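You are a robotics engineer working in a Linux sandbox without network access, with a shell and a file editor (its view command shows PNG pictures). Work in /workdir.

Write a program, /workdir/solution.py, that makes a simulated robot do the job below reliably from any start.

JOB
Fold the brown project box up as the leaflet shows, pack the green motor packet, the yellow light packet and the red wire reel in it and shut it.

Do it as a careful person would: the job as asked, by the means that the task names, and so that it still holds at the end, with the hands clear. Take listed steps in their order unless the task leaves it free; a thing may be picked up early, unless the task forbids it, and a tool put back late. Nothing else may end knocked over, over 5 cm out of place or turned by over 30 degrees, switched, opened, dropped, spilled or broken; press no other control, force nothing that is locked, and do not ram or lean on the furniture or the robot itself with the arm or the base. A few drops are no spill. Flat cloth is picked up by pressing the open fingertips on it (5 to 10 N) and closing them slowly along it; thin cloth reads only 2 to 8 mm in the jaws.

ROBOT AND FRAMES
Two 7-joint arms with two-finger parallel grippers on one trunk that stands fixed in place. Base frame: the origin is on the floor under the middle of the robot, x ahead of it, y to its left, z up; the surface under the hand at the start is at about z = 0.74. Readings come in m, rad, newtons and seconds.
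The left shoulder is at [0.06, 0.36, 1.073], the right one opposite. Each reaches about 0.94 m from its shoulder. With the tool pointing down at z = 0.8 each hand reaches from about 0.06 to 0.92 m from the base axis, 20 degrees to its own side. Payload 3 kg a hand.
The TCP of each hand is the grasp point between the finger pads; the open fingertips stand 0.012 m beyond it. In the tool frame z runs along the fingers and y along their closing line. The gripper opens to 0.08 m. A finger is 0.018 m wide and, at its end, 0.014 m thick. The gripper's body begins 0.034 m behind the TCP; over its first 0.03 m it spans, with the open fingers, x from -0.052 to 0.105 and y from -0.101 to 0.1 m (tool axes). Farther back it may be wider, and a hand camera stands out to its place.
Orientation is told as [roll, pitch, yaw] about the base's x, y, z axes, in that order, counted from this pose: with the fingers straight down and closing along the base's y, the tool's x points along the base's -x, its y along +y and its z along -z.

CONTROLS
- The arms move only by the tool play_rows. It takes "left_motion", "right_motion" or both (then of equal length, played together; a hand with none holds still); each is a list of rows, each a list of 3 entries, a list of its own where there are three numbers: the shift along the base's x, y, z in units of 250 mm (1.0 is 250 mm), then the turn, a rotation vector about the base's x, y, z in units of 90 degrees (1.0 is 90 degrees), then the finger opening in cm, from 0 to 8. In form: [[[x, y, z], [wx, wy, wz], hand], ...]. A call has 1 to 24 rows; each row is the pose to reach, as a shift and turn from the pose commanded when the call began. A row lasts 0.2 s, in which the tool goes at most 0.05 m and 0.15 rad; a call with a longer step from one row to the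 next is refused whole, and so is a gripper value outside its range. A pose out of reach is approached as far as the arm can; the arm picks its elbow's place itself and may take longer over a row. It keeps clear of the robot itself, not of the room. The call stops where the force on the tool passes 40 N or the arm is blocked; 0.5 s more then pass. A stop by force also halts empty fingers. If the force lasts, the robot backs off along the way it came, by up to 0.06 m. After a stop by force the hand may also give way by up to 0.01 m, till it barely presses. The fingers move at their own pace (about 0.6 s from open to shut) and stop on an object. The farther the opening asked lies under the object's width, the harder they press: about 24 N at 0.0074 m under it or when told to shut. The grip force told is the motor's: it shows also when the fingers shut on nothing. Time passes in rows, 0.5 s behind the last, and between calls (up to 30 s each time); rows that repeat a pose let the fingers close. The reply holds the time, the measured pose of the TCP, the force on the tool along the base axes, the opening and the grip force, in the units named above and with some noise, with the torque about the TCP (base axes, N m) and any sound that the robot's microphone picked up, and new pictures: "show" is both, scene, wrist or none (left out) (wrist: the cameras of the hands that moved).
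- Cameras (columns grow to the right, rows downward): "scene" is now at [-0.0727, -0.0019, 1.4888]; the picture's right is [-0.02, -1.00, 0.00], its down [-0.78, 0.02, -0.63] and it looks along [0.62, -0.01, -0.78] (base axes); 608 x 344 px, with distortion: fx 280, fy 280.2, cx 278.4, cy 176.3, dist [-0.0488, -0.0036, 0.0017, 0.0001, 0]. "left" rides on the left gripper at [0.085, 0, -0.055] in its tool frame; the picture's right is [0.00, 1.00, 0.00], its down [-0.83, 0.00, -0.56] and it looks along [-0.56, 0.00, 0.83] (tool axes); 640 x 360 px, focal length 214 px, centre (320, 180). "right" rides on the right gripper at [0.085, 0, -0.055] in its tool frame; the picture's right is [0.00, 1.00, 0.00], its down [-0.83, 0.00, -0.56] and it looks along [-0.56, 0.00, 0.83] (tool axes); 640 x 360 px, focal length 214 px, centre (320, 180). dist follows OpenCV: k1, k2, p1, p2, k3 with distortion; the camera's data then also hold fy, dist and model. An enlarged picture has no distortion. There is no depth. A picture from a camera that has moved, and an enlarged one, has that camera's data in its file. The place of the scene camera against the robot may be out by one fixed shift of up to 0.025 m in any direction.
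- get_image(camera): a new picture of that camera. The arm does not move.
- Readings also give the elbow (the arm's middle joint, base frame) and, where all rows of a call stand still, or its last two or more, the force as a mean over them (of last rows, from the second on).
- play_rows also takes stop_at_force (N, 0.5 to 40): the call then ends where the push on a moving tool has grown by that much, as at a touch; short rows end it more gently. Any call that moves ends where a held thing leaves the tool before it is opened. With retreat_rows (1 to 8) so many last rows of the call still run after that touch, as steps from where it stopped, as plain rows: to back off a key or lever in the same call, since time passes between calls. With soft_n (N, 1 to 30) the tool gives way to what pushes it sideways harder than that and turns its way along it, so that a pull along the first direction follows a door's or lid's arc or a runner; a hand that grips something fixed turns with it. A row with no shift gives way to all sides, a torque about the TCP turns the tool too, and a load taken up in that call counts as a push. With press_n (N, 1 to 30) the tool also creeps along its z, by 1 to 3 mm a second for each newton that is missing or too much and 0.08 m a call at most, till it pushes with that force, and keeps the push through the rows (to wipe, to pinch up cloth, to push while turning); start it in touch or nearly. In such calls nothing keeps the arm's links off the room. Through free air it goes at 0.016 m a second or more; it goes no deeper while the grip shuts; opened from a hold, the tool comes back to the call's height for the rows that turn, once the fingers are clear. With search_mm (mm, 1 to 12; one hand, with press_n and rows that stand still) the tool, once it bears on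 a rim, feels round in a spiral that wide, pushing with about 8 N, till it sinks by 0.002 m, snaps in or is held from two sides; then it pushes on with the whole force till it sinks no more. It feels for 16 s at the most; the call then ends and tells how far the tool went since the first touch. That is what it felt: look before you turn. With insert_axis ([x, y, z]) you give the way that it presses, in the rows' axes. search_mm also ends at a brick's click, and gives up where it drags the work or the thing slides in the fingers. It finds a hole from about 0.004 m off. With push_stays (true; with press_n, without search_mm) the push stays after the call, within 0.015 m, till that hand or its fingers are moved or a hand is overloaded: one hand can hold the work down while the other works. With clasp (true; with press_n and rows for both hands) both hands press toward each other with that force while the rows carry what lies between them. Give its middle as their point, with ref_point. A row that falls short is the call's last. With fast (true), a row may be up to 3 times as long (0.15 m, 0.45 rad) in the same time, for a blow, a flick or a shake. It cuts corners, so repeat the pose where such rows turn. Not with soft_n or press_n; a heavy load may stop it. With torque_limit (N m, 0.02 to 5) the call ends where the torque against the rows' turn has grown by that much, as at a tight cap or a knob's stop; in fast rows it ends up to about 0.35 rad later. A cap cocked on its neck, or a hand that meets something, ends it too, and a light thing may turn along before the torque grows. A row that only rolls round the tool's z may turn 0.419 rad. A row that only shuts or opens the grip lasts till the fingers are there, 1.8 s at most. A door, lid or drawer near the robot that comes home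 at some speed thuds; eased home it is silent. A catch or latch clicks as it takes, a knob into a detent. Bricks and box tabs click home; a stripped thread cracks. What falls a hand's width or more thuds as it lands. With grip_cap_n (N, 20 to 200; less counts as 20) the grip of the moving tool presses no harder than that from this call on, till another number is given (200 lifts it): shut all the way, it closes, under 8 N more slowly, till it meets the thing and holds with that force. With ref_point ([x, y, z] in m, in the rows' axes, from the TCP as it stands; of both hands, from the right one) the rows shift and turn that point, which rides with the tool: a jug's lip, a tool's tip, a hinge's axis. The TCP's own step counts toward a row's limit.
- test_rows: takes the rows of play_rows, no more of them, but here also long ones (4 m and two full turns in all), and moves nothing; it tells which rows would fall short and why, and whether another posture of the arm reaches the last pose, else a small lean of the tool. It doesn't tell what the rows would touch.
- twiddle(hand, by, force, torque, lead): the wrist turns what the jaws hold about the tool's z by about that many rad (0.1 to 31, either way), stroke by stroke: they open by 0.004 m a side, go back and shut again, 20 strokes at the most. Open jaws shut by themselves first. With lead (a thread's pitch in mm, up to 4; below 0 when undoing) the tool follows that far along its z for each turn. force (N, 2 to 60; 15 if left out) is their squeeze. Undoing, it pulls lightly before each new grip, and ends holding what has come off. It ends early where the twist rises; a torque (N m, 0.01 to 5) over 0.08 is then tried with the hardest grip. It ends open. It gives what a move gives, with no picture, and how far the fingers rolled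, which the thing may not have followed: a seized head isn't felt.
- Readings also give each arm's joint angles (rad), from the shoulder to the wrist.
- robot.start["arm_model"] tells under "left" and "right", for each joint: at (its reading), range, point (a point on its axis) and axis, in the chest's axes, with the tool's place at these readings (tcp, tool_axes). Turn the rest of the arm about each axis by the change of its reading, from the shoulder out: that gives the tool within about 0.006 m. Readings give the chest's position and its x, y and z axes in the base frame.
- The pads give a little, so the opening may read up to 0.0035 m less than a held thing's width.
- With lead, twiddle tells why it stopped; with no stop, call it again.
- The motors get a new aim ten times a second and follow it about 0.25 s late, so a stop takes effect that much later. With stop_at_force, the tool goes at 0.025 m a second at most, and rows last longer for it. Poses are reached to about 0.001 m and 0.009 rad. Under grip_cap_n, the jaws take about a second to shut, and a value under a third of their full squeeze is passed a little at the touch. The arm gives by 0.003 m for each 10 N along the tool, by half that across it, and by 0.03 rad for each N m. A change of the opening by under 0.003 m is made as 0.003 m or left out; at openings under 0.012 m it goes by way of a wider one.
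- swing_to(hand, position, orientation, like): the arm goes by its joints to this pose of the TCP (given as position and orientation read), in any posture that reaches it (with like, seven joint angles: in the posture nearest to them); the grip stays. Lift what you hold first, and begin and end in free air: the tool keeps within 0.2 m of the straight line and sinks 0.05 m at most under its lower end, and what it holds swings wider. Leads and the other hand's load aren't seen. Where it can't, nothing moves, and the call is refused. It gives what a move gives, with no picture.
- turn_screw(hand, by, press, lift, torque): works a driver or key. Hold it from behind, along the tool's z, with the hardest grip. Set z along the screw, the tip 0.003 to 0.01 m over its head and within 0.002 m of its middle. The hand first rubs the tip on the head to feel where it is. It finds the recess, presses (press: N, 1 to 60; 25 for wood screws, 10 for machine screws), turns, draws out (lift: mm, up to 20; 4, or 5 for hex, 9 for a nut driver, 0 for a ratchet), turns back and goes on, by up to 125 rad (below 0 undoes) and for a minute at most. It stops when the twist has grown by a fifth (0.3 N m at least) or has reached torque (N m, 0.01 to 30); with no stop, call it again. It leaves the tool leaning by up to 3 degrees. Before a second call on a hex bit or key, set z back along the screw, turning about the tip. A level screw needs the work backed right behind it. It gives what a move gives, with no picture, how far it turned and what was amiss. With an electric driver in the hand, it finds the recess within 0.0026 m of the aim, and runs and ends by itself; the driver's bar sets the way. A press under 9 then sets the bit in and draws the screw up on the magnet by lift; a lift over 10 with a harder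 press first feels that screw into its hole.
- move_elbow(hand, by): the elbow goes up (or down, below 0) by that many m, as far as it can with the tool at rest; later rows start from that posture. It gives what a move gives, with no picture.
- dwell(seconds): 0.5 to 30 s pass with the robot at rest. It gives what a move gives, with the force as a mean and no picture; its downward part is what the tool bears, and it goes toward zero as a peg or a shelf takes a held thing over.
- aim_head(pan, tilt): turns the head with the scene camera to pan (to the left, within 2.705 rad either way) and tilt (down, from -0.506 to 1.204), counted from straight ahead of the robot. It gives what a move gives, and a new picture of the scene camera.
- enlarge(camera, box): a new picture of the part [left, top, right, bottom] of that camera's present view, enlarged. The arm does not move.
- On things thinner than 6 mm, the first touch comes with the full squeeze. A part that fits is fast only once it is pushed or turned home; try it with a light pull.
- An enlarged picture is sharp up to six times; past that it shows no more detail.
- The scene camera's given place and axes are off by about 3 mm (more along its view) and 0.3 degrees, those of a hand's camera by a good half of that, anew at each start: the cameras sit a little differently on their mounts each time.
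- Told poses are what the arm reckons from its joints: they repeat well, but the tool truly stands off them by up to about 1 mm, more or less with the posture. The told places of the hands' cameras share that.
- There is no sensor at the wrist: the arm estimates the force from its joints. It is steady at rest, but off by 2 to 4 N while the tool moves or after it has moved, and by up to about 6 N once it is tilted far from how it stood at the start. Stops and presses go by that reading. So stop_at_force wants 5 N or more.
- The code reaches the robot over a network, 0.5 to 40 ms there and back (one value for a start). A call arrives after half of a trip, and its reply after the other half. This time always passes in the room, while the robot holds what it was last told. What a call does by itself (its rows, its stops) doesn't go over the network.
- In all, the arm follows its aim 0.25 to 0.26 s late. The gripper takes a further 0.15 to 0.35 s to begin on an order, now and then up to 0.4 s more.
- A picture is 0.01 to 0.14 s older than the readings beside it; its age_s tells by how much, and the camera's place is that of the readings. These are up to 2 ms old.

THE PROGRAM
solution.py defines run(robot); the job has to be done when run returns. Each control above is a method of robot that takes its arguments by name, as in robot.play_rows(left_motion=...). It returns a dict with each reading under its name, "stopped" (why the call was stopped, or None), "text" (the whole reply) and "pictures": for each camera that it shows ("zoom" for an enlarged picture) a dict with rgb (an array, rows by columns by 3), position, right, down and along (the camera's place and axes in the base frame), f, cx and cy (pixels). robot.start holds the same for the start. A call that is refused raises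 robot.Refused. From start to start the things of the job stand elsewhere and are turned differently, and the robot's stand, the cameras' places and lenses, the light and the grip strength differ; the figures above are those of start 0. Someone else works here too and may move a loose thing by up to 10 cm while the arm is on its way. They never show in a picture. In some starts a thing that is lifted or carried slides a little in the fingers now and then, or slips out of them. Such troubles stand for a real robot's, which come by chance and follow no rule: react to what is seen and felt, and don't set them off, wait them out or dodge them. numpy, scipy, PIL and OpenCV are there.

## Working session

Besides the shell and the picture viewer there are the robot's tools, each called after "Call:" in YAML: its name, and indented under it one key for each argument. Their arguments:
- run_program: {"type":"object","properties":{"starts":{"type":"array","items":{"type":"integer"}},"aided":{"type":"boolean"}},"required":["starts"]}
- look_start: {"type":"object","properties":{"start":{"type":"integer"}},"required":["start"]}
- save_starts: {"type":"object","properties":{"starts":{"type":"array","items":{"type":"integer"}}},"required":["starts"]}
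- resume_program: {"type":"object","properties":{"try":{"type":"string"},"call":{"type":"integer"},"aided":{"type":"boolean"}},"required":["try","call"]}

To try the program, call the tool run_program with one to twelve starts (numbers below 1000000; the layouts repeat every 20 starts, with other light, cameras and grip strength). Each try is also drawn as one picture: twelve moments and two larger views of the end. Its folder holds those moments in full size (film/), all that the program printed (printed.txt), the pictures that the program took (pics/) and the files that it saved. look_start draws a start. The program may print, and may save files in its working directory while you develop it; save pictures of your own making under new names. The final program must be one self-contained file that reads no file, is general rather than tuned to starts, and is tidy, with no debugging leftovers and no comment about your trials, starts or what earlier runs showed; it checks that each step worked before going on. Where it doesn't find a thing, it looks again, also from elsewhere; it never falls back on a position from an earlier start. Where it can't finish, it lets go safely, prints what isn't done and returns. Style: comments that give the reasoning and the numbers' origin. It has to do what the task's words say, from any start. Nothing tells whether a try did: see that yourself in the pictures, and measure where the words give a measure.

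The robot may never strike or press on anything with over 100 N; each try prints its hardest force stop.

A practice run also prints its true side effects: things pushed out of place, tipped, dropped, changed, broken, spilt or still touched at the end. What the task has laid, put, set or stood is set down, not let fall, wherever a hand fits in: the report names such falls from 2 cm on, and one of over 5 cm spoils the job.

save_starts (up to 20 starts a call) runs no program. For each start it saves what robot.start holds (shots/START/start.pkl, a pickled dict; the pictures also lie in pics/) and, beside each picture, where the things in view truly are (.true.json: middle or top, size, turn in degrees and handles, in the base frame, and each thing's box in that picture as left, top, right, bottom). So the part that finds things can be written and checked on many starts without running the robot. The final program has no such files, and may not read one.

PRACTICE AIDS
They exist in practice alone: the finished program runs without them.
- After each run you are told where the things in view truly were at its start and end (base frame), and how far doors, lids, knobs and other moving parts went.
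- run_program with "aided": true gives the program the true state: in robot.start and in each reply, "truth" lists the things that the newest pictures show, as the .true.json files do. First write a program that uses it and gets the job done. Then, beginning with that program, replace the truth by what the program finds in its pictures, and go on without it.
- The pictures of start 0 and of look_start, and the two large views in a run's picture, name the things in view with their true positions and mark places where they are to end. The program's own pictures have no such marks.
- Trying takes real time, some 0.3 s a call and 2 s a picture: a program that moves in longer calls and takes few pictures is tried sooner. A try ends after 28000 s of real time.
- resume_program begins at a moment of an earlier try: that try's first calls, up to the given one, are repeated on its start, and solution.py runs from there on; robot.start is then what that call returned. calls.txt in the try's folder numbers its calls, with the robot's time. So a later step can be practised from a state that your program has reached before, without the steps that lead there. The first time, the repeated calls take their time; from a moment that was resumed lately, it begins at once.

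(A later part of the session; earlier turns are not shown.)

```bash
cd /workdir && cat src/a_base.py src/b_view.py src/c_model.py src/e_arms.py
```

```text
"""Folds the project box, packs the two packets and the reel in it and shuts it.

Lengths are in mm and angles in degrees. The box frame has its origin on the table under the
middle of the box's floor, X along the front wall, Y toward the lid and Z up. The blank is first
turned so that its lid lies to the robot's left: then one hand can hold it down while the other
folds. Card springs back to about 0.6 of the angle that it was held at, so every flap that has
to stand by itself is bent well past its place and held there for a while.
"""
import re
from collections import namedtuple
from functools import partial

import cv2
import numpy as np
from scipy import ndimage
from scipy.spatial.transform import Rotation

TABLE = 740.0       # the table's height as given; the fingers feel for it where a mm matters


class Upset(Exception):
    """A move was stopped, or something is not where it was taken to be: look again and retry."""


class GiveUp(Exception):
    """The job cannot be carried on."""


# ---------------------------------------------------------------- geometry

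def sind(a):
    return np.sin(np.radians(a))


def cosd(a):
    return np.cos(np.radians(a))


def unit(a):
    return np.array([cosd(a), sind(a)])


def wrap(a, middle=0.0):
    return (a - middle + 180) % 360 - 180 + middle


def matrix(rotvec):
    return Rotation.from_rotvec(rotvec).as_matrix()


def rotvec(R):
    return Rotation.from_matrix(R).as_rotvec()


def about(axis, a):
    return matrix(np.radians(a) * np.eye(3)['xyz'.index(axis)])


DOWN = np.diag([-1.0, 1.0, -1.0])   # the tool's axes at orientation zero
Pose = namedtuple('Pose', 'p R o')  # point between the fingertips, tool axes, opening


def moved(q, x=0.0, y=0.0, z=0.0):
    return q._replace(p=q.p + [x, y, z])


class Frame:
    """An upright frame on the table."""

    def __init__(self, x, y, yaw):
        self.c = np.array([x, y, TABLE])
        self.yaw = wrap(yaw)
        self.R = about('z', yaw)

    def point(self, x, y, z=0.0):
        return self.c + self.R @ [x, y, z]

    def place(self, points):
        return self.c + points @ self.R.T

    def local(self, points):
        return (points - self.c) @ self.R

    def pose(self, x, y, z, heading, o=0.0, lx=0.0, ly=0.0, ref=(0.0, 0.0)):
        """A hand pointing down, turned to `heading`, its wrist leaning by lx toward X and by ly
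        toward Y. The fingertip point that lies `ref` (along X, Y) off their middle is at x, y, z."""
        lean = self.R @ about('x', -ly) @ about('y', lx)
        return Pose(self.point(x, y, z) - lean @ [*ref, 0.0], lean @ about('z', heading) @ DOWN, o)


# ---------------------------------------------------------------- pictures

class View:
    """A picture with its camera. `fix` corrects the camera's mount: a shift and a turn (rad) in
    its own axes."""

    def __init__(self, picture, fix):
        self.picture, self.fix = picture, fix
        self.rgb = picture['rgb'].astype(np.float32)
        self.axes = np.array([picture['right'], picture['down'], picture['along']])
        self.place = 1000 * np.array(picture['position'])
        # Ratios of the channels don't change with shade, and a colour cast only shifts their logs.
        red, green, blue = np.log(cv2.GaussianBlur(self.rgb, (0, 0), 0.8) + 4).transpose(2, 0, 1)
        self.hue = np.dstack([red - green, green - blue])
        self.brown = red - blue
        self.light = np.log(self.rgb.mean(2) + 4)

    def project(self, points, fix=None):
        fix = self.fix if fix is None else fix
        d = ((points - self.place) @ self.axes.T - fix[:3]) @ matrix(fix[3:])
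        xy = d[..., :2] / np.maximum(d[..., 2:], 1.0)
        k1, k2, p1, p2, _ = self.picture.get('dist', np.zeros(5))
        x, y = np.moveaxis(np.clip(xy, -2, 2), -1, 0)
        r2 = x * x + y * y
        xy = xy * (1 + k1 * r2 + k2 * r2 * r2)[..., None] + np.stack(
            [2 * p1 * x * y + p2 * (r2 + 2 * x * x), p1 * (r2 + 2 * y * y) + 2 * p2 * x * y], -1)
        return self.picture['f'] * xy + [self.picture['cx'] - 0.5, self.picture['cy'] - 0.5]

    def on_plane(self, uv, z):
        """The point at height z that shows at this pixel."""
        eye = self.place + self.fix[:3] @ self.axes
        to_base = matrix(self.fix[3:]).T @ self.axes
        aim = np.zeros(2)
        for _ in range(5):
            aim += (uv - self.project(eye + 500 * np.r_[aim, 1] @ to_base)) / self.picture['f']
        ray = np.r_[aim, 1] @ to_base
        return eye + ray * (z - eye[2]) / min(ray[2], -1e-3)

    def scale(self, point):
        """Pixels per mm at that point."""
        return self.picture['f'] / max((point - self.place) @ self.axes[2], 30.0)

    @staticmethod
    def sample(image, uv):
        """The image at these pixels, nan outside it."""
        if image.ndim == 3:
            return np.stack([View.sample(layer, uv) for layer in image.transpose(2, 0, 1)], -1)
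        return ndimage.map_coordinates(image, [uv[..., 1], uv[..., 0]], order=1, cval=np.nan)


# ---------------------------------------------------------------- the blank

def whole(*half):
    """An outline from its right half."""
    return np.array([*half, *[(-x, y) for x, y in half[::-1]]], float)


def panels():
    """name: (parent, a point of the crease, the crease's direction, convex outline) of the flat
    blank, measured in rectified close-ups. The card is 3 thick and bends about its middle."""
    found = {'floor': (None, (0, 0), (1, 0), whole((89, -56.6), (89, 56.6))),
             'front wall': ('floor', (0, -56.6), (-1, 0), whole((90.3, -99.6), (90.3, -56.6))),
             'wall top': ('front wall', (0, -99.6), (-1, 0), whole((86.5, -106.5), (86.5, -99.6))),
             'inner wall': ('wall top', (0, -106.5), (-1, 0), whole((83.7, -145.5), (86.5, -106.5))),
             'back wall': ('floor', (0, 56.6), (1, 0), whole((89, 56.6), (89, 99.6))),
             'lid': ('back wall', (0, 99.6), (1, 0), whole((84.7, 99.6), (84.7, 202.7))),
             'flap': ('lid', (0, 202.7), (1, 0), whole((79, 202.7), (67, 237.3)))}
    for s, end in ((-1, 'near '), (1, 'far ')):
        for name, parent, point, axis, outline in (
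                ('side', 'floor', (89, 0), (0, -s), ((89, -53), (131.5, -53), (131.5, 53), (89, 53))),
                ('front ear', end + 'side', (0, -53), (-1, 0),
                 ((93, -53), (93, -107.6), (121, -107.6), (130, -87), (130, -53))),
                ('back ear', end + 'side', (0, 53), (1, 0),
                 ((93, 53), (130, 53), (130, 86), (120.5, 103.5), (93, 103.5))),
                ('tab', 'inner wall', (0, -145.5), (-1, 0), ((32, -145.5), (34, -148.7), (66, -148.7), (68, -145.5))),
                ('wing', 'lid', (84.7, 0), (0, -s),
                 ((84.7, 105), (98, 111.5), (110, 128), (120, 146.5), (120, 183), (84.7, 196)))):
            found[end + name] = (parent, (s * point[0], point[1]), axis, np.array(outline, float) * [s, 1])
    return found


PANELS = panels()


def folded(angles):
    """name: (R, t) that takes a panel from the flat blank to its place at these crease angles."""
    placed = {None: (np.eye(3), np.zeros(3))}
    for name, (parent, point, axis, _) in PANELS.items():
        R, t = placed[parent]
        turn = matrix(np.radians(angles.get(name, 0.0)) * np.array([*axis, 0.0]))
        point = np.array([*point, 1.5])
        placed[name] = (R @ turn, R @ (point - turn @ point) + t)
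    return placed


def slab(outline, height):
    return np.array([[x, y, z] for z in (0.0, height) for x, y in outline])


def silhouette(view, solids):
    cover = np.zeros(view.light.shape, np.uint8)
    for corners in solids:
        uv = np.clip(view.project(corners), -5000, 5000)
        cv2.fillConvexPoly(cover, cv2.convexHull(np.round(16 * uv).astype(np.int32)), 1, shift=4)
    return cover


def rim(view, solids):
    """Points along the joint silhouette of convex solids, given by their corners.

    Each is (solid, corner, next corner, share of the way between them) and comes with its
    outward normal in the picture."""
    points, normals, pixels = [], [], []
    for k, corners in enumerate(solids):
        uv = np.clip(view.project(corners), -5000, 5000)
        hull = cv2.convexHull(uv.astype(np.float32), returnPoints=False).ravel()
        for i, j in zip(hull, np.roll(hull, -1)):
            along = uv[j] - uv[i]
            count = int(np.linalg.norm(along) / 5)
            for share in (np.arange(count) + 0.5) / max(count, 1):
                points.append((k, i, j, share))
                normals.append(np.array([along[1], -along[0]]) / np.linalg.norm(along))
                pixels.append(uv[i] + share * along)
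    points, normals, pixels = np.reshape(points, (-1, 4)), np.reshape(normals, (-1, 2)), np.reshape(pixels, (-1, 2))
    cover = silhouette(view, solids).astype(np.float32)
    free = np.all([view.sample(cover, pixels + d * normals) < 0.1 for d in (2.5, 5, 8)], 0)
    return points[free], normals[free]


def on_rim(points, solids):
    first = np.cumsum([0] + [len(s) for s in solids])[points[:, 0].astype(int)]
    corners, share = np.vstack(solids), points[:, 3:]
    return corners[first + points[:, 1].astype(int)] * (1 - share) + corners[first + points[:, 2].astype(int)] * share


def edge_offsets(image, uv, normals, reach, contrast):
    """How far along each normal `image` falls most steeply; nan where it falls by less than
    `contrast`, as where a hand is in the way."""
    steps = np.arange(-reach - 3, reach + 3.01, 0.5)
    across = normals[:, ::-1] * [1, -1]
    profile = np.mean([View.sample(image, (uv + t * across)[:, None] + steps[:, None] * normals[:, None])
                       for t in (-2, 0, 2)], 0)
    seen = ~np.isnan(profile).any(1)
    profile = np.nan_to_num(profile)
    slope = -ndimage.gaussian_filter1d(profile, 2, axis=1, order=1, mode='nearest')
    rows, at = np.arange(len(uv)), slope[:, 6:-6].argmax(1) + 6
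    before, peak, after = (slope[rows, at + d] for d in (-1, 0, 1))
    fine = np.clip((after - before) / (2 * np.maximum(2 * peak - before - after, 1e-9)), -1, 1)
    seen &= (profile[rows, at - 6] - profile[rows, at + 6] > contrast) & (peak >= np.maximum(before, after))
    return np.where(seen, steps[at] + 0.5 * fine, np.nan)


def align(views, shape, start, spread, reaches, contrast=0.17):
    """Moves a model onto the edges in pictures (robust Gauss-Newton).

    views: (view, image that is high on the thing, its camera's fix as a function of the unknowns).
    shape: the model's solids as a function of the unknowns, which are held to `start` by `spread`.
    reaches: how far edges are sought in each round, in mm.
    Returns the unknowns and, for each view, the share of the rim that has an edge within 1.5 mm."""
    start, spread = np.array(start, float), np.array(spread, float)
    x = start.copy()
    for reach in reaches:
        nudged = [x + 0.01 * d for d in np.diag(spread)]
        solids, others = shape(x), [shape(y) for y in nudged]
        rows, misses = [], []
        for view, image, fix in views:
            view.fix = fix(x)
            points, normals = rim(view, solids)
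            if not len(points):
                return x, np.zeros(len(views))
            places = on_rim(points, solids)
            uv, scale = view.project(places), view.scale(places.mean(0))
            misses.append(edge_offsets(image, uv, normals, max(2.5, round(reach * scale)), contrast) / scale)
            rows.append(np.transpose([((view.project(on_rim(points, s), fix(y)) - uv) * normals).sum(1)
                                      for s, y in zip(others, nudged)]) / (0.01 * scale))
        # Neighbouring points share their errors: a picture is worth some 60 measurements to 1 mm.
        worth = np.concatenate([~np.isnan(miss) * min(1, 60 / len(miss)) for miss in misses])
        J, miss, step = np.vstack(rows), np.nan_to_num(np.concatenate(misses)), np.zeros(len(x))
        for soft in (reach, reach / 2, reach / 4, reach / 4):
            weight = worth / (1 + ((miss - J @ step) / max(soft, 0.8)) ** 2) ** 2
            step = np.linalg.solve(J.T @ (weight[:, None] * J) + np.eye(len(x)),
                                   J.T @ (weight * miss) - (x - start) / spread)
        x = x + step * spread
    return x, np.array([np.mean(abs(miss - J @ step) < 1.5) for miss, J in zip(misses, rows)])


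def box_solids(frame, angles):
    placed = folded(angles)
    return [frame.place(slab(panel[3], 3.0) @ placed[name][0].T + placed[name][1]) for name, panel in PANELS.items()]


# ---------------------------------------------------------------- the arms

TIP = 12.0          # the fingertips stand this far beyond the TCP
HALF = 8.7          # half a finger's width
BACK = 13.7         # from a finger's pad to its back
SIDE = {'left': 1, 'right': -1}
ACROSS = {'left': -90, 'right': 90}     # closing along X, the camera away from the other hand
SHOULDER = np.array([60, 360])          # the left one's x and y
# From the arm model: a hand's joints at its own side of the table, with the elbow 160 mm out.
ELBOW_OUT = np.radians([-89, 30, 87, 149, -50, 41, -51])


def heading(hand, R):
    """A tool's turn about the vertical, within that wrist's range, and its lean."""
    axis = np.cross([0, 0, -1], R[:, 2])
    lean = matrix(axis * np.arctan2(np.linalg.norm(axis), -R[2, 2]) / max(np.linalg.norm(axis), 1e-9))
    x = -(lean.T @ R)[:, 0]
    return wrap(np.degrees(np.arctan2(x[1], x[0])), -80 * SIDE[hand]), lean


def tcp(q):
    return q.p - TIP * q.R[:, 2]


class Arms:
    """Plays lists of poses. `aim` is what each hand was last told: where it presses on
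    something, it lags behind that by 1 mm for each 2 to 3 N."""

    def __init__(self, robot):
        self.robot, self.readings = robot, dict(robot.start)
        self.aim = {hand: self.pose(hand) for hand in SIDE}
        self.clicks = 0

    def call(self, control, **arguments):
        try:
            reply = getattr(self.robot, control)(**arguments)
        except self.robot.Refused as refusal:
            raise Upset(f'{control} was refused: {refusal}')
        self.readings.update(reply)
        self.clicks += sum(line.count('click') for line in reply['text'].split('\n') if line.startswith('heard'))
        return reply

    def wait(self, seconds):
        self.call('dwell', seconds=seconds)

    def pose(self, hand):
        R = Rotation.from_euler('xyz', self.readings[hand + '_orientation']).as_matrix() @ DOWN
        return Pose(1000 * np.array(self.readings[hand + '_position']) + TIP * R[:, 2], R,
                    1000 * self.readings[hand + '_opening'])

    def lag(self, hand):
        return self.pose(hand).p - self.aim[hand].p

    def sync(self, hand):
        self.aim[hand] = self.pose(hand)._replace(o=self.aim[hand].o)

    def rows(self, ways):
        """The hands' ways, cut into equally many rows of at most 40 mm and 0.13 rad."""
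        rows = {hand: [self.aim[hand]] for hand in ways}
        for k in range(max(map(len, ways.values()))):
            legs = {hand: (rows[hand][-1], way[min(k, len(way) - 1)]) for hand, way in ways.items()}
            count = 1 + int(max(max(np.linalg.norm(b.p - a.p) / 40.01, np.linalg.norm(rotvec(b.R @ a.R.T)) / 0.13)
                                for a, b in legs.values()))
            for hand, (a, b) in legs.items():
                rows[hand] += [Pose(a.p + t * (b.p - a.p), matrix(t * rotvec(b.R @ a.R.T)) @ a.R, b.o)
                               for t in np.arange(1, count + 1) / count]
        return {hand: poses[1:] for hand, poses in rows.items()}

    def play(self, ways, pinching=False, **options):
        """Takes each hand through its poses; tells whether a touch that was asked for ended that.

        Card that slides between `pinching` fingers is reported as lost, which is no harm."""
        rows = self.rows(ways)
        while all(rows.values()):
            motions = {hand + '_motion': [[list((tcp(q) - tcp(self.aim[hand])) / 250),
                                           list(rotvec(q.R @ self.aim[hand].R.T) / (np.pi / 2)),
                                           float(np.clip(q.o / 10, 0, 8))] for q in poses[:24]]
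                       for hand, poses in rows.items()}
            stop = self.call('play_rows', **motions, **options)['stopped']
            row = re.search(r'row (\d+)', stop or '')
            done = max(int(row[1]), 1) if row else 24
            for hand, poses in rows.items():
                self.aim[hand], rows[hand] = poses[:done][-1], poses[done:]
                if stop:
                    self.sync(hand)
                elif np.linalg.norm(self.lag(hand)) > 14:
                    raise Upset(f'the {hand} hand fell short of its aim')
            if stop and 'left the tool' in stop:
                if not pinching:
                    raise Upset('the hand lost what it held')
                rows = self.rows({hand: poses or [self.aim[hand]] for hand, poses in rows.items()})
            elif stop and 'stop_at_force' in options:
                return True
            elif stop:
                raise Upset(stop)
        return False

    def move(self, hand, poses, **options):
        return self.play({hand: poses}, **options)

    def elbow_out(self, hand):
        """How far the elbow stands out to its own side of the line from the shoulder to the hand."""
        shoulder = SHOULDER * [1, SIDE[hand]]
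        (x, y), (u, v) = self.pose(hand).p[:2] - shoulder, 1000 * np.array(self.readings[hand + '_elbow'][:2]) - shoulder
        return SIDE[hand] * (x * v - y * u) / np.hypot(x, y)

    def spread(self, hand):
        """Swings the elbow out. At this reach the upper arm stands upright, so it can get there from
        any posture, and short swings keep the hand within some 20 mm of its place."""
        q = Frame(600, 400 * SIDE[hand], 0).pose(0, 0, 240, ACROSS[hand], 80)
        self.travel(100, **{hand: q})
        for share in (1 / 4, 1 / 3, 1 / 2, 1):
            joints = np.array(self.readings[hand + '_joint angles'])
            self.call('swing_to', hand=hand, position=list(tcp(q) / 1000),
                      orientation=list(Rotation.from_matrix(q.R @ DOWN).as_euler('xyz')),
                      like=list(joints + share * (ELBOW_OUT - joints)))

    def way(self, hand, goal, high):
        """Up to `high` over the table, across, and down to the goal; the wrist turns within its range."""
        start = self.aim[hand]
        (turn, lean), (end_turn, end_lean) = heading(hand, start.R), heading(hand, goal.R)
        a, b = (np.maximum(q.p, [-np.inf, -np.inf, TABLE + high]) for q in (start, goal))
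        return [start._replace(p=a)] + [
            Pose(a + t * (b - a), matrix(t * rotvec(end_lean @ lean.T)) @ lean
                 @ about('z', turn + t * (end_turn - turn)) @ DOWN, goal.o) for t in (1 / 3, 2 / 3, 1)] + [goal]

    def travel(self, high, **goals):
        self.play({hand: self.way(hand, goal, high) for hand, goal in goals.items()})
        # In free air a hand can only lag where a stop has changed its aim.
        for hand in goals:
            if np.linalg.norm(self.lag(hand)) > 3:
                self.move(hand, [self.aim[hand]] * 2)
            if np.linalg.norm(self.lag(hand)) > 3:
                self.sync(hand)
                self.move(hand, [goals[hand]])
```

```bash
cd /workdir && cat src/f_bench.py src/h_job.py
```

```text
# ---------------------------------------------------------------- keeping track

class Bench:
    """What is known of the box and the things, and the looks and holds that keep it true."""

    def __init__(self, robot):
        self.arms = Arms(robot)
        self.fix = {camera: np.zeros(6) for camera in ('scene', *SIDE)}
        self.scene = self.table_hue = None
        self.box = Frame(550, 0, 0)     # only says where to look first: in front of the robot
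        self.angles, self.locked = {}, set()
        self.found = {}
        self.held = None                # (hand, spot on the box, the hand's pose, the box's frame)

    def picture(self, camera):
        return View(self.arms.call('get_image', camera=camera)['pictures'][camera], self.fix[camera])

    def close_up(self, points, margin):
        """An enlarged scene picture that holds these points and `margin` mm around them."""
        uv, size = self.scene.project(points, self.fix['scene']), np.array(self.scene.light.shape[::-1])
        half = size * min(0.5, ((np.ptp(uv, axis=0) / 2 + margin * self.scene.scale(points.mean(0))) / size).max())
        middle = np.clip((uv.min(0) + uv.max(0)) / 2, half, size - half)
        box = [int(v) for v in np.r_[middle - half, middle + half]]
        return View(self.arms.call('enlarge', camera='scene', box=box)['pictures']['zoom'], self.fix['scene'])

    def stand_back(self):
        """Both hands go where they hide least of the table, higher than the open lid."""
        self.arms.travel(200, **{hand: Frame(450, 400 * side, 0).pose(0, 0, 230, ACROSS[hand], 80)
                                 for hand, side in SIDE.items()})

    def step_aside(self, *hands, high=70):
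        """These hands go to their own sides of the box, out of the camera's and each other's way."""
        x, y, _ = self.box.point(0, MIDDLE)
        places = {hand: Frame(max(x - 20, 430), y, 0).pose(0, 290 * SIDE[hand], 100, ACROSS[hand], 80) for hand in hands}
        self.arms.travel(high, **places)
        # Once the blank is turned the elbows have to stay out, or the wrists would meet over the box.
        for hand in hands:
            if abs(self.box.yaw) < 20 and not 90 < self.arms.elbow_out(hand) < 260:
                self.arms.spread(hand)
                self.arms.travel(100, **{hand: places[hand]})

    def find_box(self):
        """Seeks the box all over the table."""
        self.stand_back()
        self.scene = self.picture('scene')
        top = TopView(self.scene)
        box, share = top.box(self.angles, self.box.point(0, MIDDLE))
        if share < 0.55:
            raise Upset('the box is not to be seen')
        self.table_hue = top.table_hue
        self.box = self.box_view(box, 70).place(box, self.angles, self.loose(), (25, 15, 8, 4))[0]
        return top

    def calibrate(self):
        """Fits the three cameras' mounts, and the flat blank's place, to five pictures of the blank.

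        The scene camera may be out by 25 mm, the hands' by 2 mm; as each hand looks from two
        directions, its own error doesn't pass for a shift of the blank."""
        def scene_picture():
            return 'scene', self.close_up(np.vstack(box_solids(self.box, {})), 40)
        middle = Frame(*self.box.point(0, MIDDLE)[:2], 0)
        views = [scene_picture()]
        for x, y, turn in ((0, 110, 90), (-90, 130, 0)):
            self.arms.travel(220, **{hand: middle.pose(x, side * y, 220, -side * turn, 80) for hand, side in SIDE.items()})
            self.arms.wait(0.5)
            views += [(hand, self.picture(hand)) for hand in SIDE]
        # A second scene picture shows whether the blank lay still meanwhile.
        self.stand_back()
        views.append(scene_picture())
        first = {camera: 3 + 6 * k for k, camera in enumerate(self.fix)}
        x, shares = align([(view, view.brown, lambda x, k=first[camera]: x[k:k + 6]) for camera, view in views],
                          lambda x: box_solids(Frame(*x[:3]), {}), [*self.box.c[:2], self.box.yaw] + [0] * 18,
                          [30, 30, 5] + [14] * 3 + [0.004] * 3 + ([1.5] * 3 + [0.002] * 3) * 2, (35, 25, 15, 8, 4, 3, 3))
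        if shares.min() < 0.45:
            raise Upset('the pictures of the blank disagree')
        self.box = Frame(*x[:3])
        self.fix = {camera: x[k:k + 6] for camera, k in first.items()}

    def loose(self):
        return [name for name in self.angles if name not in self.locked]

    def box_view(self, frame, margin=25):
        return BoxView(self.close_up(np.vstack(box_solids(frame, self.angles)), margin), self.table_hue)

    def look(self, *creases):
        """Takes the box's place, and the angles of these creases, from a close-up."""
        self.follow()
        seen, box, angles = self.box_view(self.box, 45 if creases else 25), self.box, dict(self.angles)
        for reaches in ((10, 6) if self.held else (20, 10, 6), (4, 3)):
            for name in creases:
                angles = seen.crease(box, angles, name)
            box, share = seen.place(box, angles, self.loose(), reaches)
        # A box that is held can't have gone far. Another one has if 20 cm2 are amiss.
        if not self.held and (share < 0.25 or seen.misfit(box, angles, slack=4) > 2000):
            raise Upset('the box is not where it was')
        self.angles = angles
        if share >= 0.25:
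            self.box = box
            if self.held:
                self.held = (*self.held[:2], self.arms.pose(self.held[0]), box)

    def follow(self):
        """The hand that holds the box gives way by some mm to the other's push, and the box with it."""
        if self.held:
            hand, _, then, box = self.held
            now = self.arms.pose(hand)
            turn = np.degrees(rotvec(now.R @ then.R.T)[2])
            self.box = Frame(*(now.p + about('z', turn) @ (box.c - then.p))[:2], box.yaw + turn)

    def hold(self, hand, x, y, lean, o=80, top=3):
        """Pins the box with both fingertips on a level face at height `top`.

        The wrist leans away from the other hand's work. An aim 8.5 mm too deep presses with some 22 N."""
        spot = (x, y, lean)
        if self.held and self.held[:2] == (hand, spot):
            return

        def pose(z):
            return self.box.pose(x, y, top + z, ACROSS[hand], o, ly=lean, ref=(0, HALF * np.sign(lean)))
        self.release()
        self.arms.travel(62, **{hand: pose(14)})
        self.look()
        self.arms.move(hand, [pose(z) for z in (10, 4, 2, 0, -2, -4, -6, -7.5, -8.5, -8.5)])
        if self.arms.lag(hand)[2] < 4:
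            raise Upset('the fingers found nothing to hold down')
        self.held = (hand, spot, self.arms.pose(hand), self.box)
        self.look()

    def release(self, back=0):
        """The holding hand eases off, rises and goes `back` to its own side."""
        if self.held:
            self.follow()
            hand, self.held = self.held[0], None
            q = self.arms.aim[hand]
            self.arms.move(hand, [moved(q, z=z) for z in (2, 5, 8, 12)] + [moved(q, y=SIDE[hand] * back, z=20 + back / 8)])

    def let_go(self):
        """Frees both hands after an upset, the holding one last."""
        holder, self.held = self.held and self.held[0], None
        for hand in sorted(SIDE, key=lambda hand: hand == holder):
            for _ in range(3):
                self.arms.sync(hand)
                q = self.arms.aim[hand]._replace(o=min(80, self.arms.pose(hand).o + 12))
                try:
                    self.arms.move(hand, [q] * 2 + [moved(q, z=z) for z in (3, 10, max(10, TABLE + 110 - q.p[2]))])
                    break
                except Upset:
                    continue

    def attempt(self, what, step, *creases, tries=4):
        """Repeats step(number of the try) till it reports that it has worked."""
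        upset = False
        for number in range(tries):
            try:
                if upset:
                    self.let_go()
                    self.find_box()
                    self.look(*creases)
                upset = False
                if step(number):
                    return
                print(f'Not yet able to {what}.')
            except Upset as trouble:
                print(f'While trying to {what}: {trouble}.')
                upset = True
        raise GiveUp(what)


# ---------------------------------------------------------------- the job

SWEEP = 262         # the turning blank reaches 207 from its middle, a packet 35 from its own; 20 to spare
GRIP = 7            # the fingertips' height over the underside of a thing that they hold


class Job(Folder):
    def __init__(self, robot):
        super().__init__(robot)
        self.top = self.edge = self.room = self.work = None

    def spot(self, item):
        """Finds the thing with the scene camera: where it last was, or else anywhere on the table."""
        def seek(near, within):
            self.found[item] = find_item(self.close_up(near[None], within), item, near, 1.6 * within)
            return self.found[item]
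        if self.found.get(item) and seek(self.found[item].frame.c, 140):
            return self.found[item]
        self.stand_back()
        for x, y in sorted(((x, y) for x in (0, 250, -200) for y in (0, 300, -300)),
                           key=lambda at: abs(at[0]) * 3 + abs(at[1] - 200 * SIDE[item.hand])):
            if seek(self.box.point(0, MIDDLE) + [x, y, 0], 190):
                return self.found[item]
        raise Upset(f'the {item.name} is not to be seen')

    def survey(self, number):
        self.find_box()
        self.calibrate()
        self.top = TopView(self.picture('scene'))
        self.edge, self.room = self.top.room(self.box, [self.spot(item).frame.c for item in ITEMS])
        # The hands reach out to these lines round the blank, and the near side's finger needs some table.
        lines = np.vstack([[0, MIDDLE] + 245 * unit(np.linspace(-40, 50, 12)).T]
                          + [np.linspace((-60, y), (110, y), 12) for y in (-270, 330)])
        places = self.top.xy[(self.top.xy[..., 0] > self.edge + 150) & (abs(self.top.xy[..., 1] + 50) < 100)]
        room = self.room[tuple(np.moveaxis(self.top.cell(places[:, None] + lines), -1, 0))]
        # Both arms work at ease round x = 500 and y = -40. Where x - y is under 500, the near wing
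        # brings the left wrist too close to its shoulder.
        cost = (4 * np.maximum(25 - room.min(1), 0) + np.linalg.norm((places - [500, -40]) * [0.2, 0.1], axis=1)
                + 2 * np.maximum(500 - places @ [1, -1], 0))
        self.work = Frame(*places[cost.argmin()], 0)
        return True

    def out_of_the_way(self, xy, spare=0):
        """Whether these places are clear of the turning blank and of the finger that raises the lid."""
        x, y = np.moveaxis(xy - self.work.c[:2], -1, 0)
        return ((abs(x) > 85 + spare) | (y < 0) | (y > 335 + spare)) & np.all(
            [np.linalg.norm(xy - frame.point(0, MIDDLE)[:2], axis=-1) > SWEEP + spare for frame in (self.box, self.work)], 0)

    def parking_place(self, item):
        xy = self.top.xy
        cost = np.linalg.norm(xy - self.found[item].frame.c[:2], axis=2) + 1000 * ~self.out_of_the_way(xy, 10)
        # The hand needs more room behind a thing than beside it: the leaflet stands high.
        cost += 20 * np.maximum(50 - np.minimum(self.room, np.roll(self.room, -20, 0)), 0)
        cost += 20 * np.maximum(self.edge + 45 - xy[..., 0], 0)
        # Pointing down, a hand reaches from 370 to 750 mm from its shoulder with ease.
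        cost += 20 * np.maximum(abs(np.linalg.norm(xy - SHOULDER * [1, SIDE[item.hand]], axis=2) - 560) - 190, 0)
        for other in set(ITEMS) - {item}:
            cost += 20 * np.maximum(90 - np.linalg.norm(xy - self.found[other].frame.c[:2], axis=2), 0)
        return xy[np.unravel_index(cost.argmin(), cost.shape)]

    def lower(self, hand, q, height):
        """Goes down onto q from that height, feeling its way. Returns by how much it was stopped short."""
        touched = self.arms.move(hand, [moved(q, z=z) for z in np.linspace(height, 0, 2 + int(height / 5))[1:]], stop_at_force=8)
        return self.arms.pose(hand).p[2] - q.p[2] if touched else 0

    def pick(self, item, high):
        """Takes the thing across its width and lifts it; the hand comes `high` over the table.
        Returns the hand and the thing's width."""
        found, hand = self.spot(item), item.hand
        if SIDE[hand] * found.frame.c[1] < -150:
            hand, = set(SIDE) - {hand}
        self.step_aside(*set(SIDE) - {hand})

        def over(z):
            # Of the two ways round, the one is taken that has the camera nearer the robot.
            turn = wrap(2 * found.frame.yaw, ACROSS[hand]) / 2 if found.size[0] > found.size[1] else ACROSS[hand]
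            return Frame(*found.frame.c[:2], turn).pose(0, 0, z, 0, found.size[1] + 26)
        for _ in range(4):
            self.arms.travel(high, **{hand: over(60)})
            seen, before, high = find_item(self.picture(hand), item, found.frame.c, 150), found, 60
            if not seen:
                self.step_aside(hand)
            found = self.found[item] = seen or self.spot(item)
            if np.linalg.norm(found.frame.c - before.frame.c) < 12:
                break
        self.arms.move(hand, [over(50), over(found.size[2] + 8)])
        if self.lower(hand, over(GRIP), found.size[2] + 8 - GRIP) > 4:
            raise Upset(f'the fingers came down on the {item.name}')
        self.arms.move(hand, [self.arms.aim[hand]._replace(o=0)])
        self.arms.move(hand, [moved(self.arms.aim[hand], z=z) for z in (0, 4, 12, 28)])
        if not -6 < self.arms.pose(hand).o - found.size[1] < 4:
            self.put(hand, over(GRIP)._replace(o=0), 28, 80)
            raise Upset(f'the fingers missed the {item.name}')
        return hand, found.size[1]

    def put(self, hand, q, height, opening):
        """Sets what the hand holds down at q, lets go and rises."""
        self.lower(hand, moved(q, z=-0.5), height)
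        q = self.arms.aim[hand]._replace(o=opening)
        self.arms.move(hand, [q])
        self.arms.move(hand, [q] + [moved(q, z=z) for z in (5, 20, 55)])

    def make_room(self, number):
        for item in ITEMS:
            if not self.out_of_the_way(self.spot(item).frame.c[:2]):
                hand, width = self.pick(item, 70)
                q = Frame(*self.parking_place(item), 0).pose(0, 0, GRIP, ACROSS[hand] / 2)
                self.arms.travel(35, **{hand: moved(q, z=14)})
                self.put(hand, q, 14, width + 20)
                self.found[item] = self.found[item]._replace(frame=Frame(*q.p[:2], 0))
        self.stand_back()
        return all(self.out_of_the_way(self.spot(item).frame.c[:2]) for item in ITEMS)

    def turn_blank(self, number):
        """Turns and slides the blank to its work place, squeezed between the backs of two fingers."""
        def hands(slid, turned, x, z):
            yaw = (1 - turned) * self.box.yaw
            middle = slid * self.work.point(0, MIDDLE) + (1 - slid) * self.box.point(0, MIDDLE)
            frame = Frame(*(middle - MIDDLE * about('z', yaw)[:, 1])[:2], yaw)
            return {hand: frame.pose(side * way * (x + BACK), 25 + 10 * side, z, ACROSS[hand], ly=12 * side, ref=(0, HALF * side))
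                    for hand, side in SIDE.items()}

        def eased(steps):
            """Shares from 0 to 1 that set off and end gently, so that the arms keep in step."""
            return (1 - cosd(np.linspace(0, 180, 3 + int(steps))[1:])) / 2

        def play(rows):
            self.arms.play({hand: [hands(*row)[hand] for row in rows] for hand in SIDE})
        self.look()
        way = 1 if self.box.yaw > 0 else -1
        self.arms.travel(90, **hands(0, 0, 143, 20))
        self.look()
        # The sides' edges lie at 131.5. Pressed in by 3.5 mm each and raised a little, they don't slip.
        play([(0, 0, 143, 8), (0, 0, 143, 3), (0, 0, 139, 1)] + [(0, 0, x, 0.3) for x in (135, 132, 130, 128)])
        # It slides first, so that the corners sweep where there is room.
        distance = np.linalg.norm(self.box.point(0, MIDDLE) - self.work.point(0, MIDDLE))
        play([(0, 0, 128, 2), (0, 0, 128, 4)] + [(share, 0, 128, 4) for share in eased(distance / 10)])
        play([(1, share, 128, 4) for share in eased(abs(self.box.yaw) / 5)])
        play([(1, 1, x, z) for x, z in ((128, 2), (128, 1), (132, 1), (138, 2), (138, 70))])
        self.box = self.work
        self.step_aside(*SIDE)
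        self.look()
        return abs(self.box.yaw) < 7 and np.linalg.norm(self.box.c - self.work.c) < 12 + 4 * number

    def packed(self, item):
        """Whether the thing was last seen on the box's floor."""
        x, y, _ = self.box.local(self.found[item].frame.c)
        return abs(x) < 65 and -35 < y < 42

    def pack(self, item, number):
        self.release()
        self.look()
        hand, width = self.pick(item, 70)
        # The open lid stands 150 mm high.
        high = 185 if hand == 'left' else 70
        self.arms.travel(high, **{hand: self.box.pose(*item.slot, high, ACROSS[hand])})
        self.look()
        q = self.box.pose(*item.slot, 3 + GRIP, ACROSS[hand])
        self.arms.move(hand, [moved(q, z=48)])
        self.put(hand, q, 48, width + 6)
        self.found[item] = find_item(self.picture(hand), item, q.p, 150, 3) or self.found[item]
        self.step_aside(hand, high=high)
        return self.packed(item)

    def steps(self):
        """(what, step, the creases that it moves), in the leaflet's order."""
        yield 'find the blank and the things', self.survey
        yield 'clear the table round the blank', self.make_room
        yield 'turn the blank', self.turn_blank
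        for end in (1, -1):
            yield f'fold the {END[end]}side', partial(self.fold_side, end), END[end] + 'side'
        for end in END:
            yield f'fold the {END[end]}front ear', partial(self.fold_ear, end, -1), END[end] + 'front ear'
        yield 'raise the front wall', self.raise_front_wall, 'front wall'
        yield 'lock the front wall', self.roll_front_wall, 'front wall', 'wall top', 'inner wall'
        for end in END:
            yield f'fold the {END[end]}back ear', partial(self.fold_ear, end, 1), END[end] + 'back ear'
        yield 'raise the back wall', self.raise_back_wall, 'lid', 'back wall'
        for end in END:
            yield f'fold the {END[end]}wing', partial(self.fold_wing, end), 'lid', 'back wall', END[end] + 'wing'
        yield 'fold the flap', self.fold_flap, 'lid', 'back wall', 'flap'
        for item in ITEMS:
            yield f'pack the {item.name}', partial(self.pack, item)
        yield 'shut the box', self.shut, 'lid', 'back wall'


def run(robot):
    job = Job(robot)
    steps = list(job.steps())
    try:
        while steps:
            job.attempt(*steps[0])
            steps.pop(0)
    except GiveUp:
        print('Not done: ' + '; '.join(step[0] for step in steps) + '.')
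        job.let_go()
    try:
        job.stand_back()
    except Upset as trouble:
        print(f'The hands could not stand back: {trouble}.')
```

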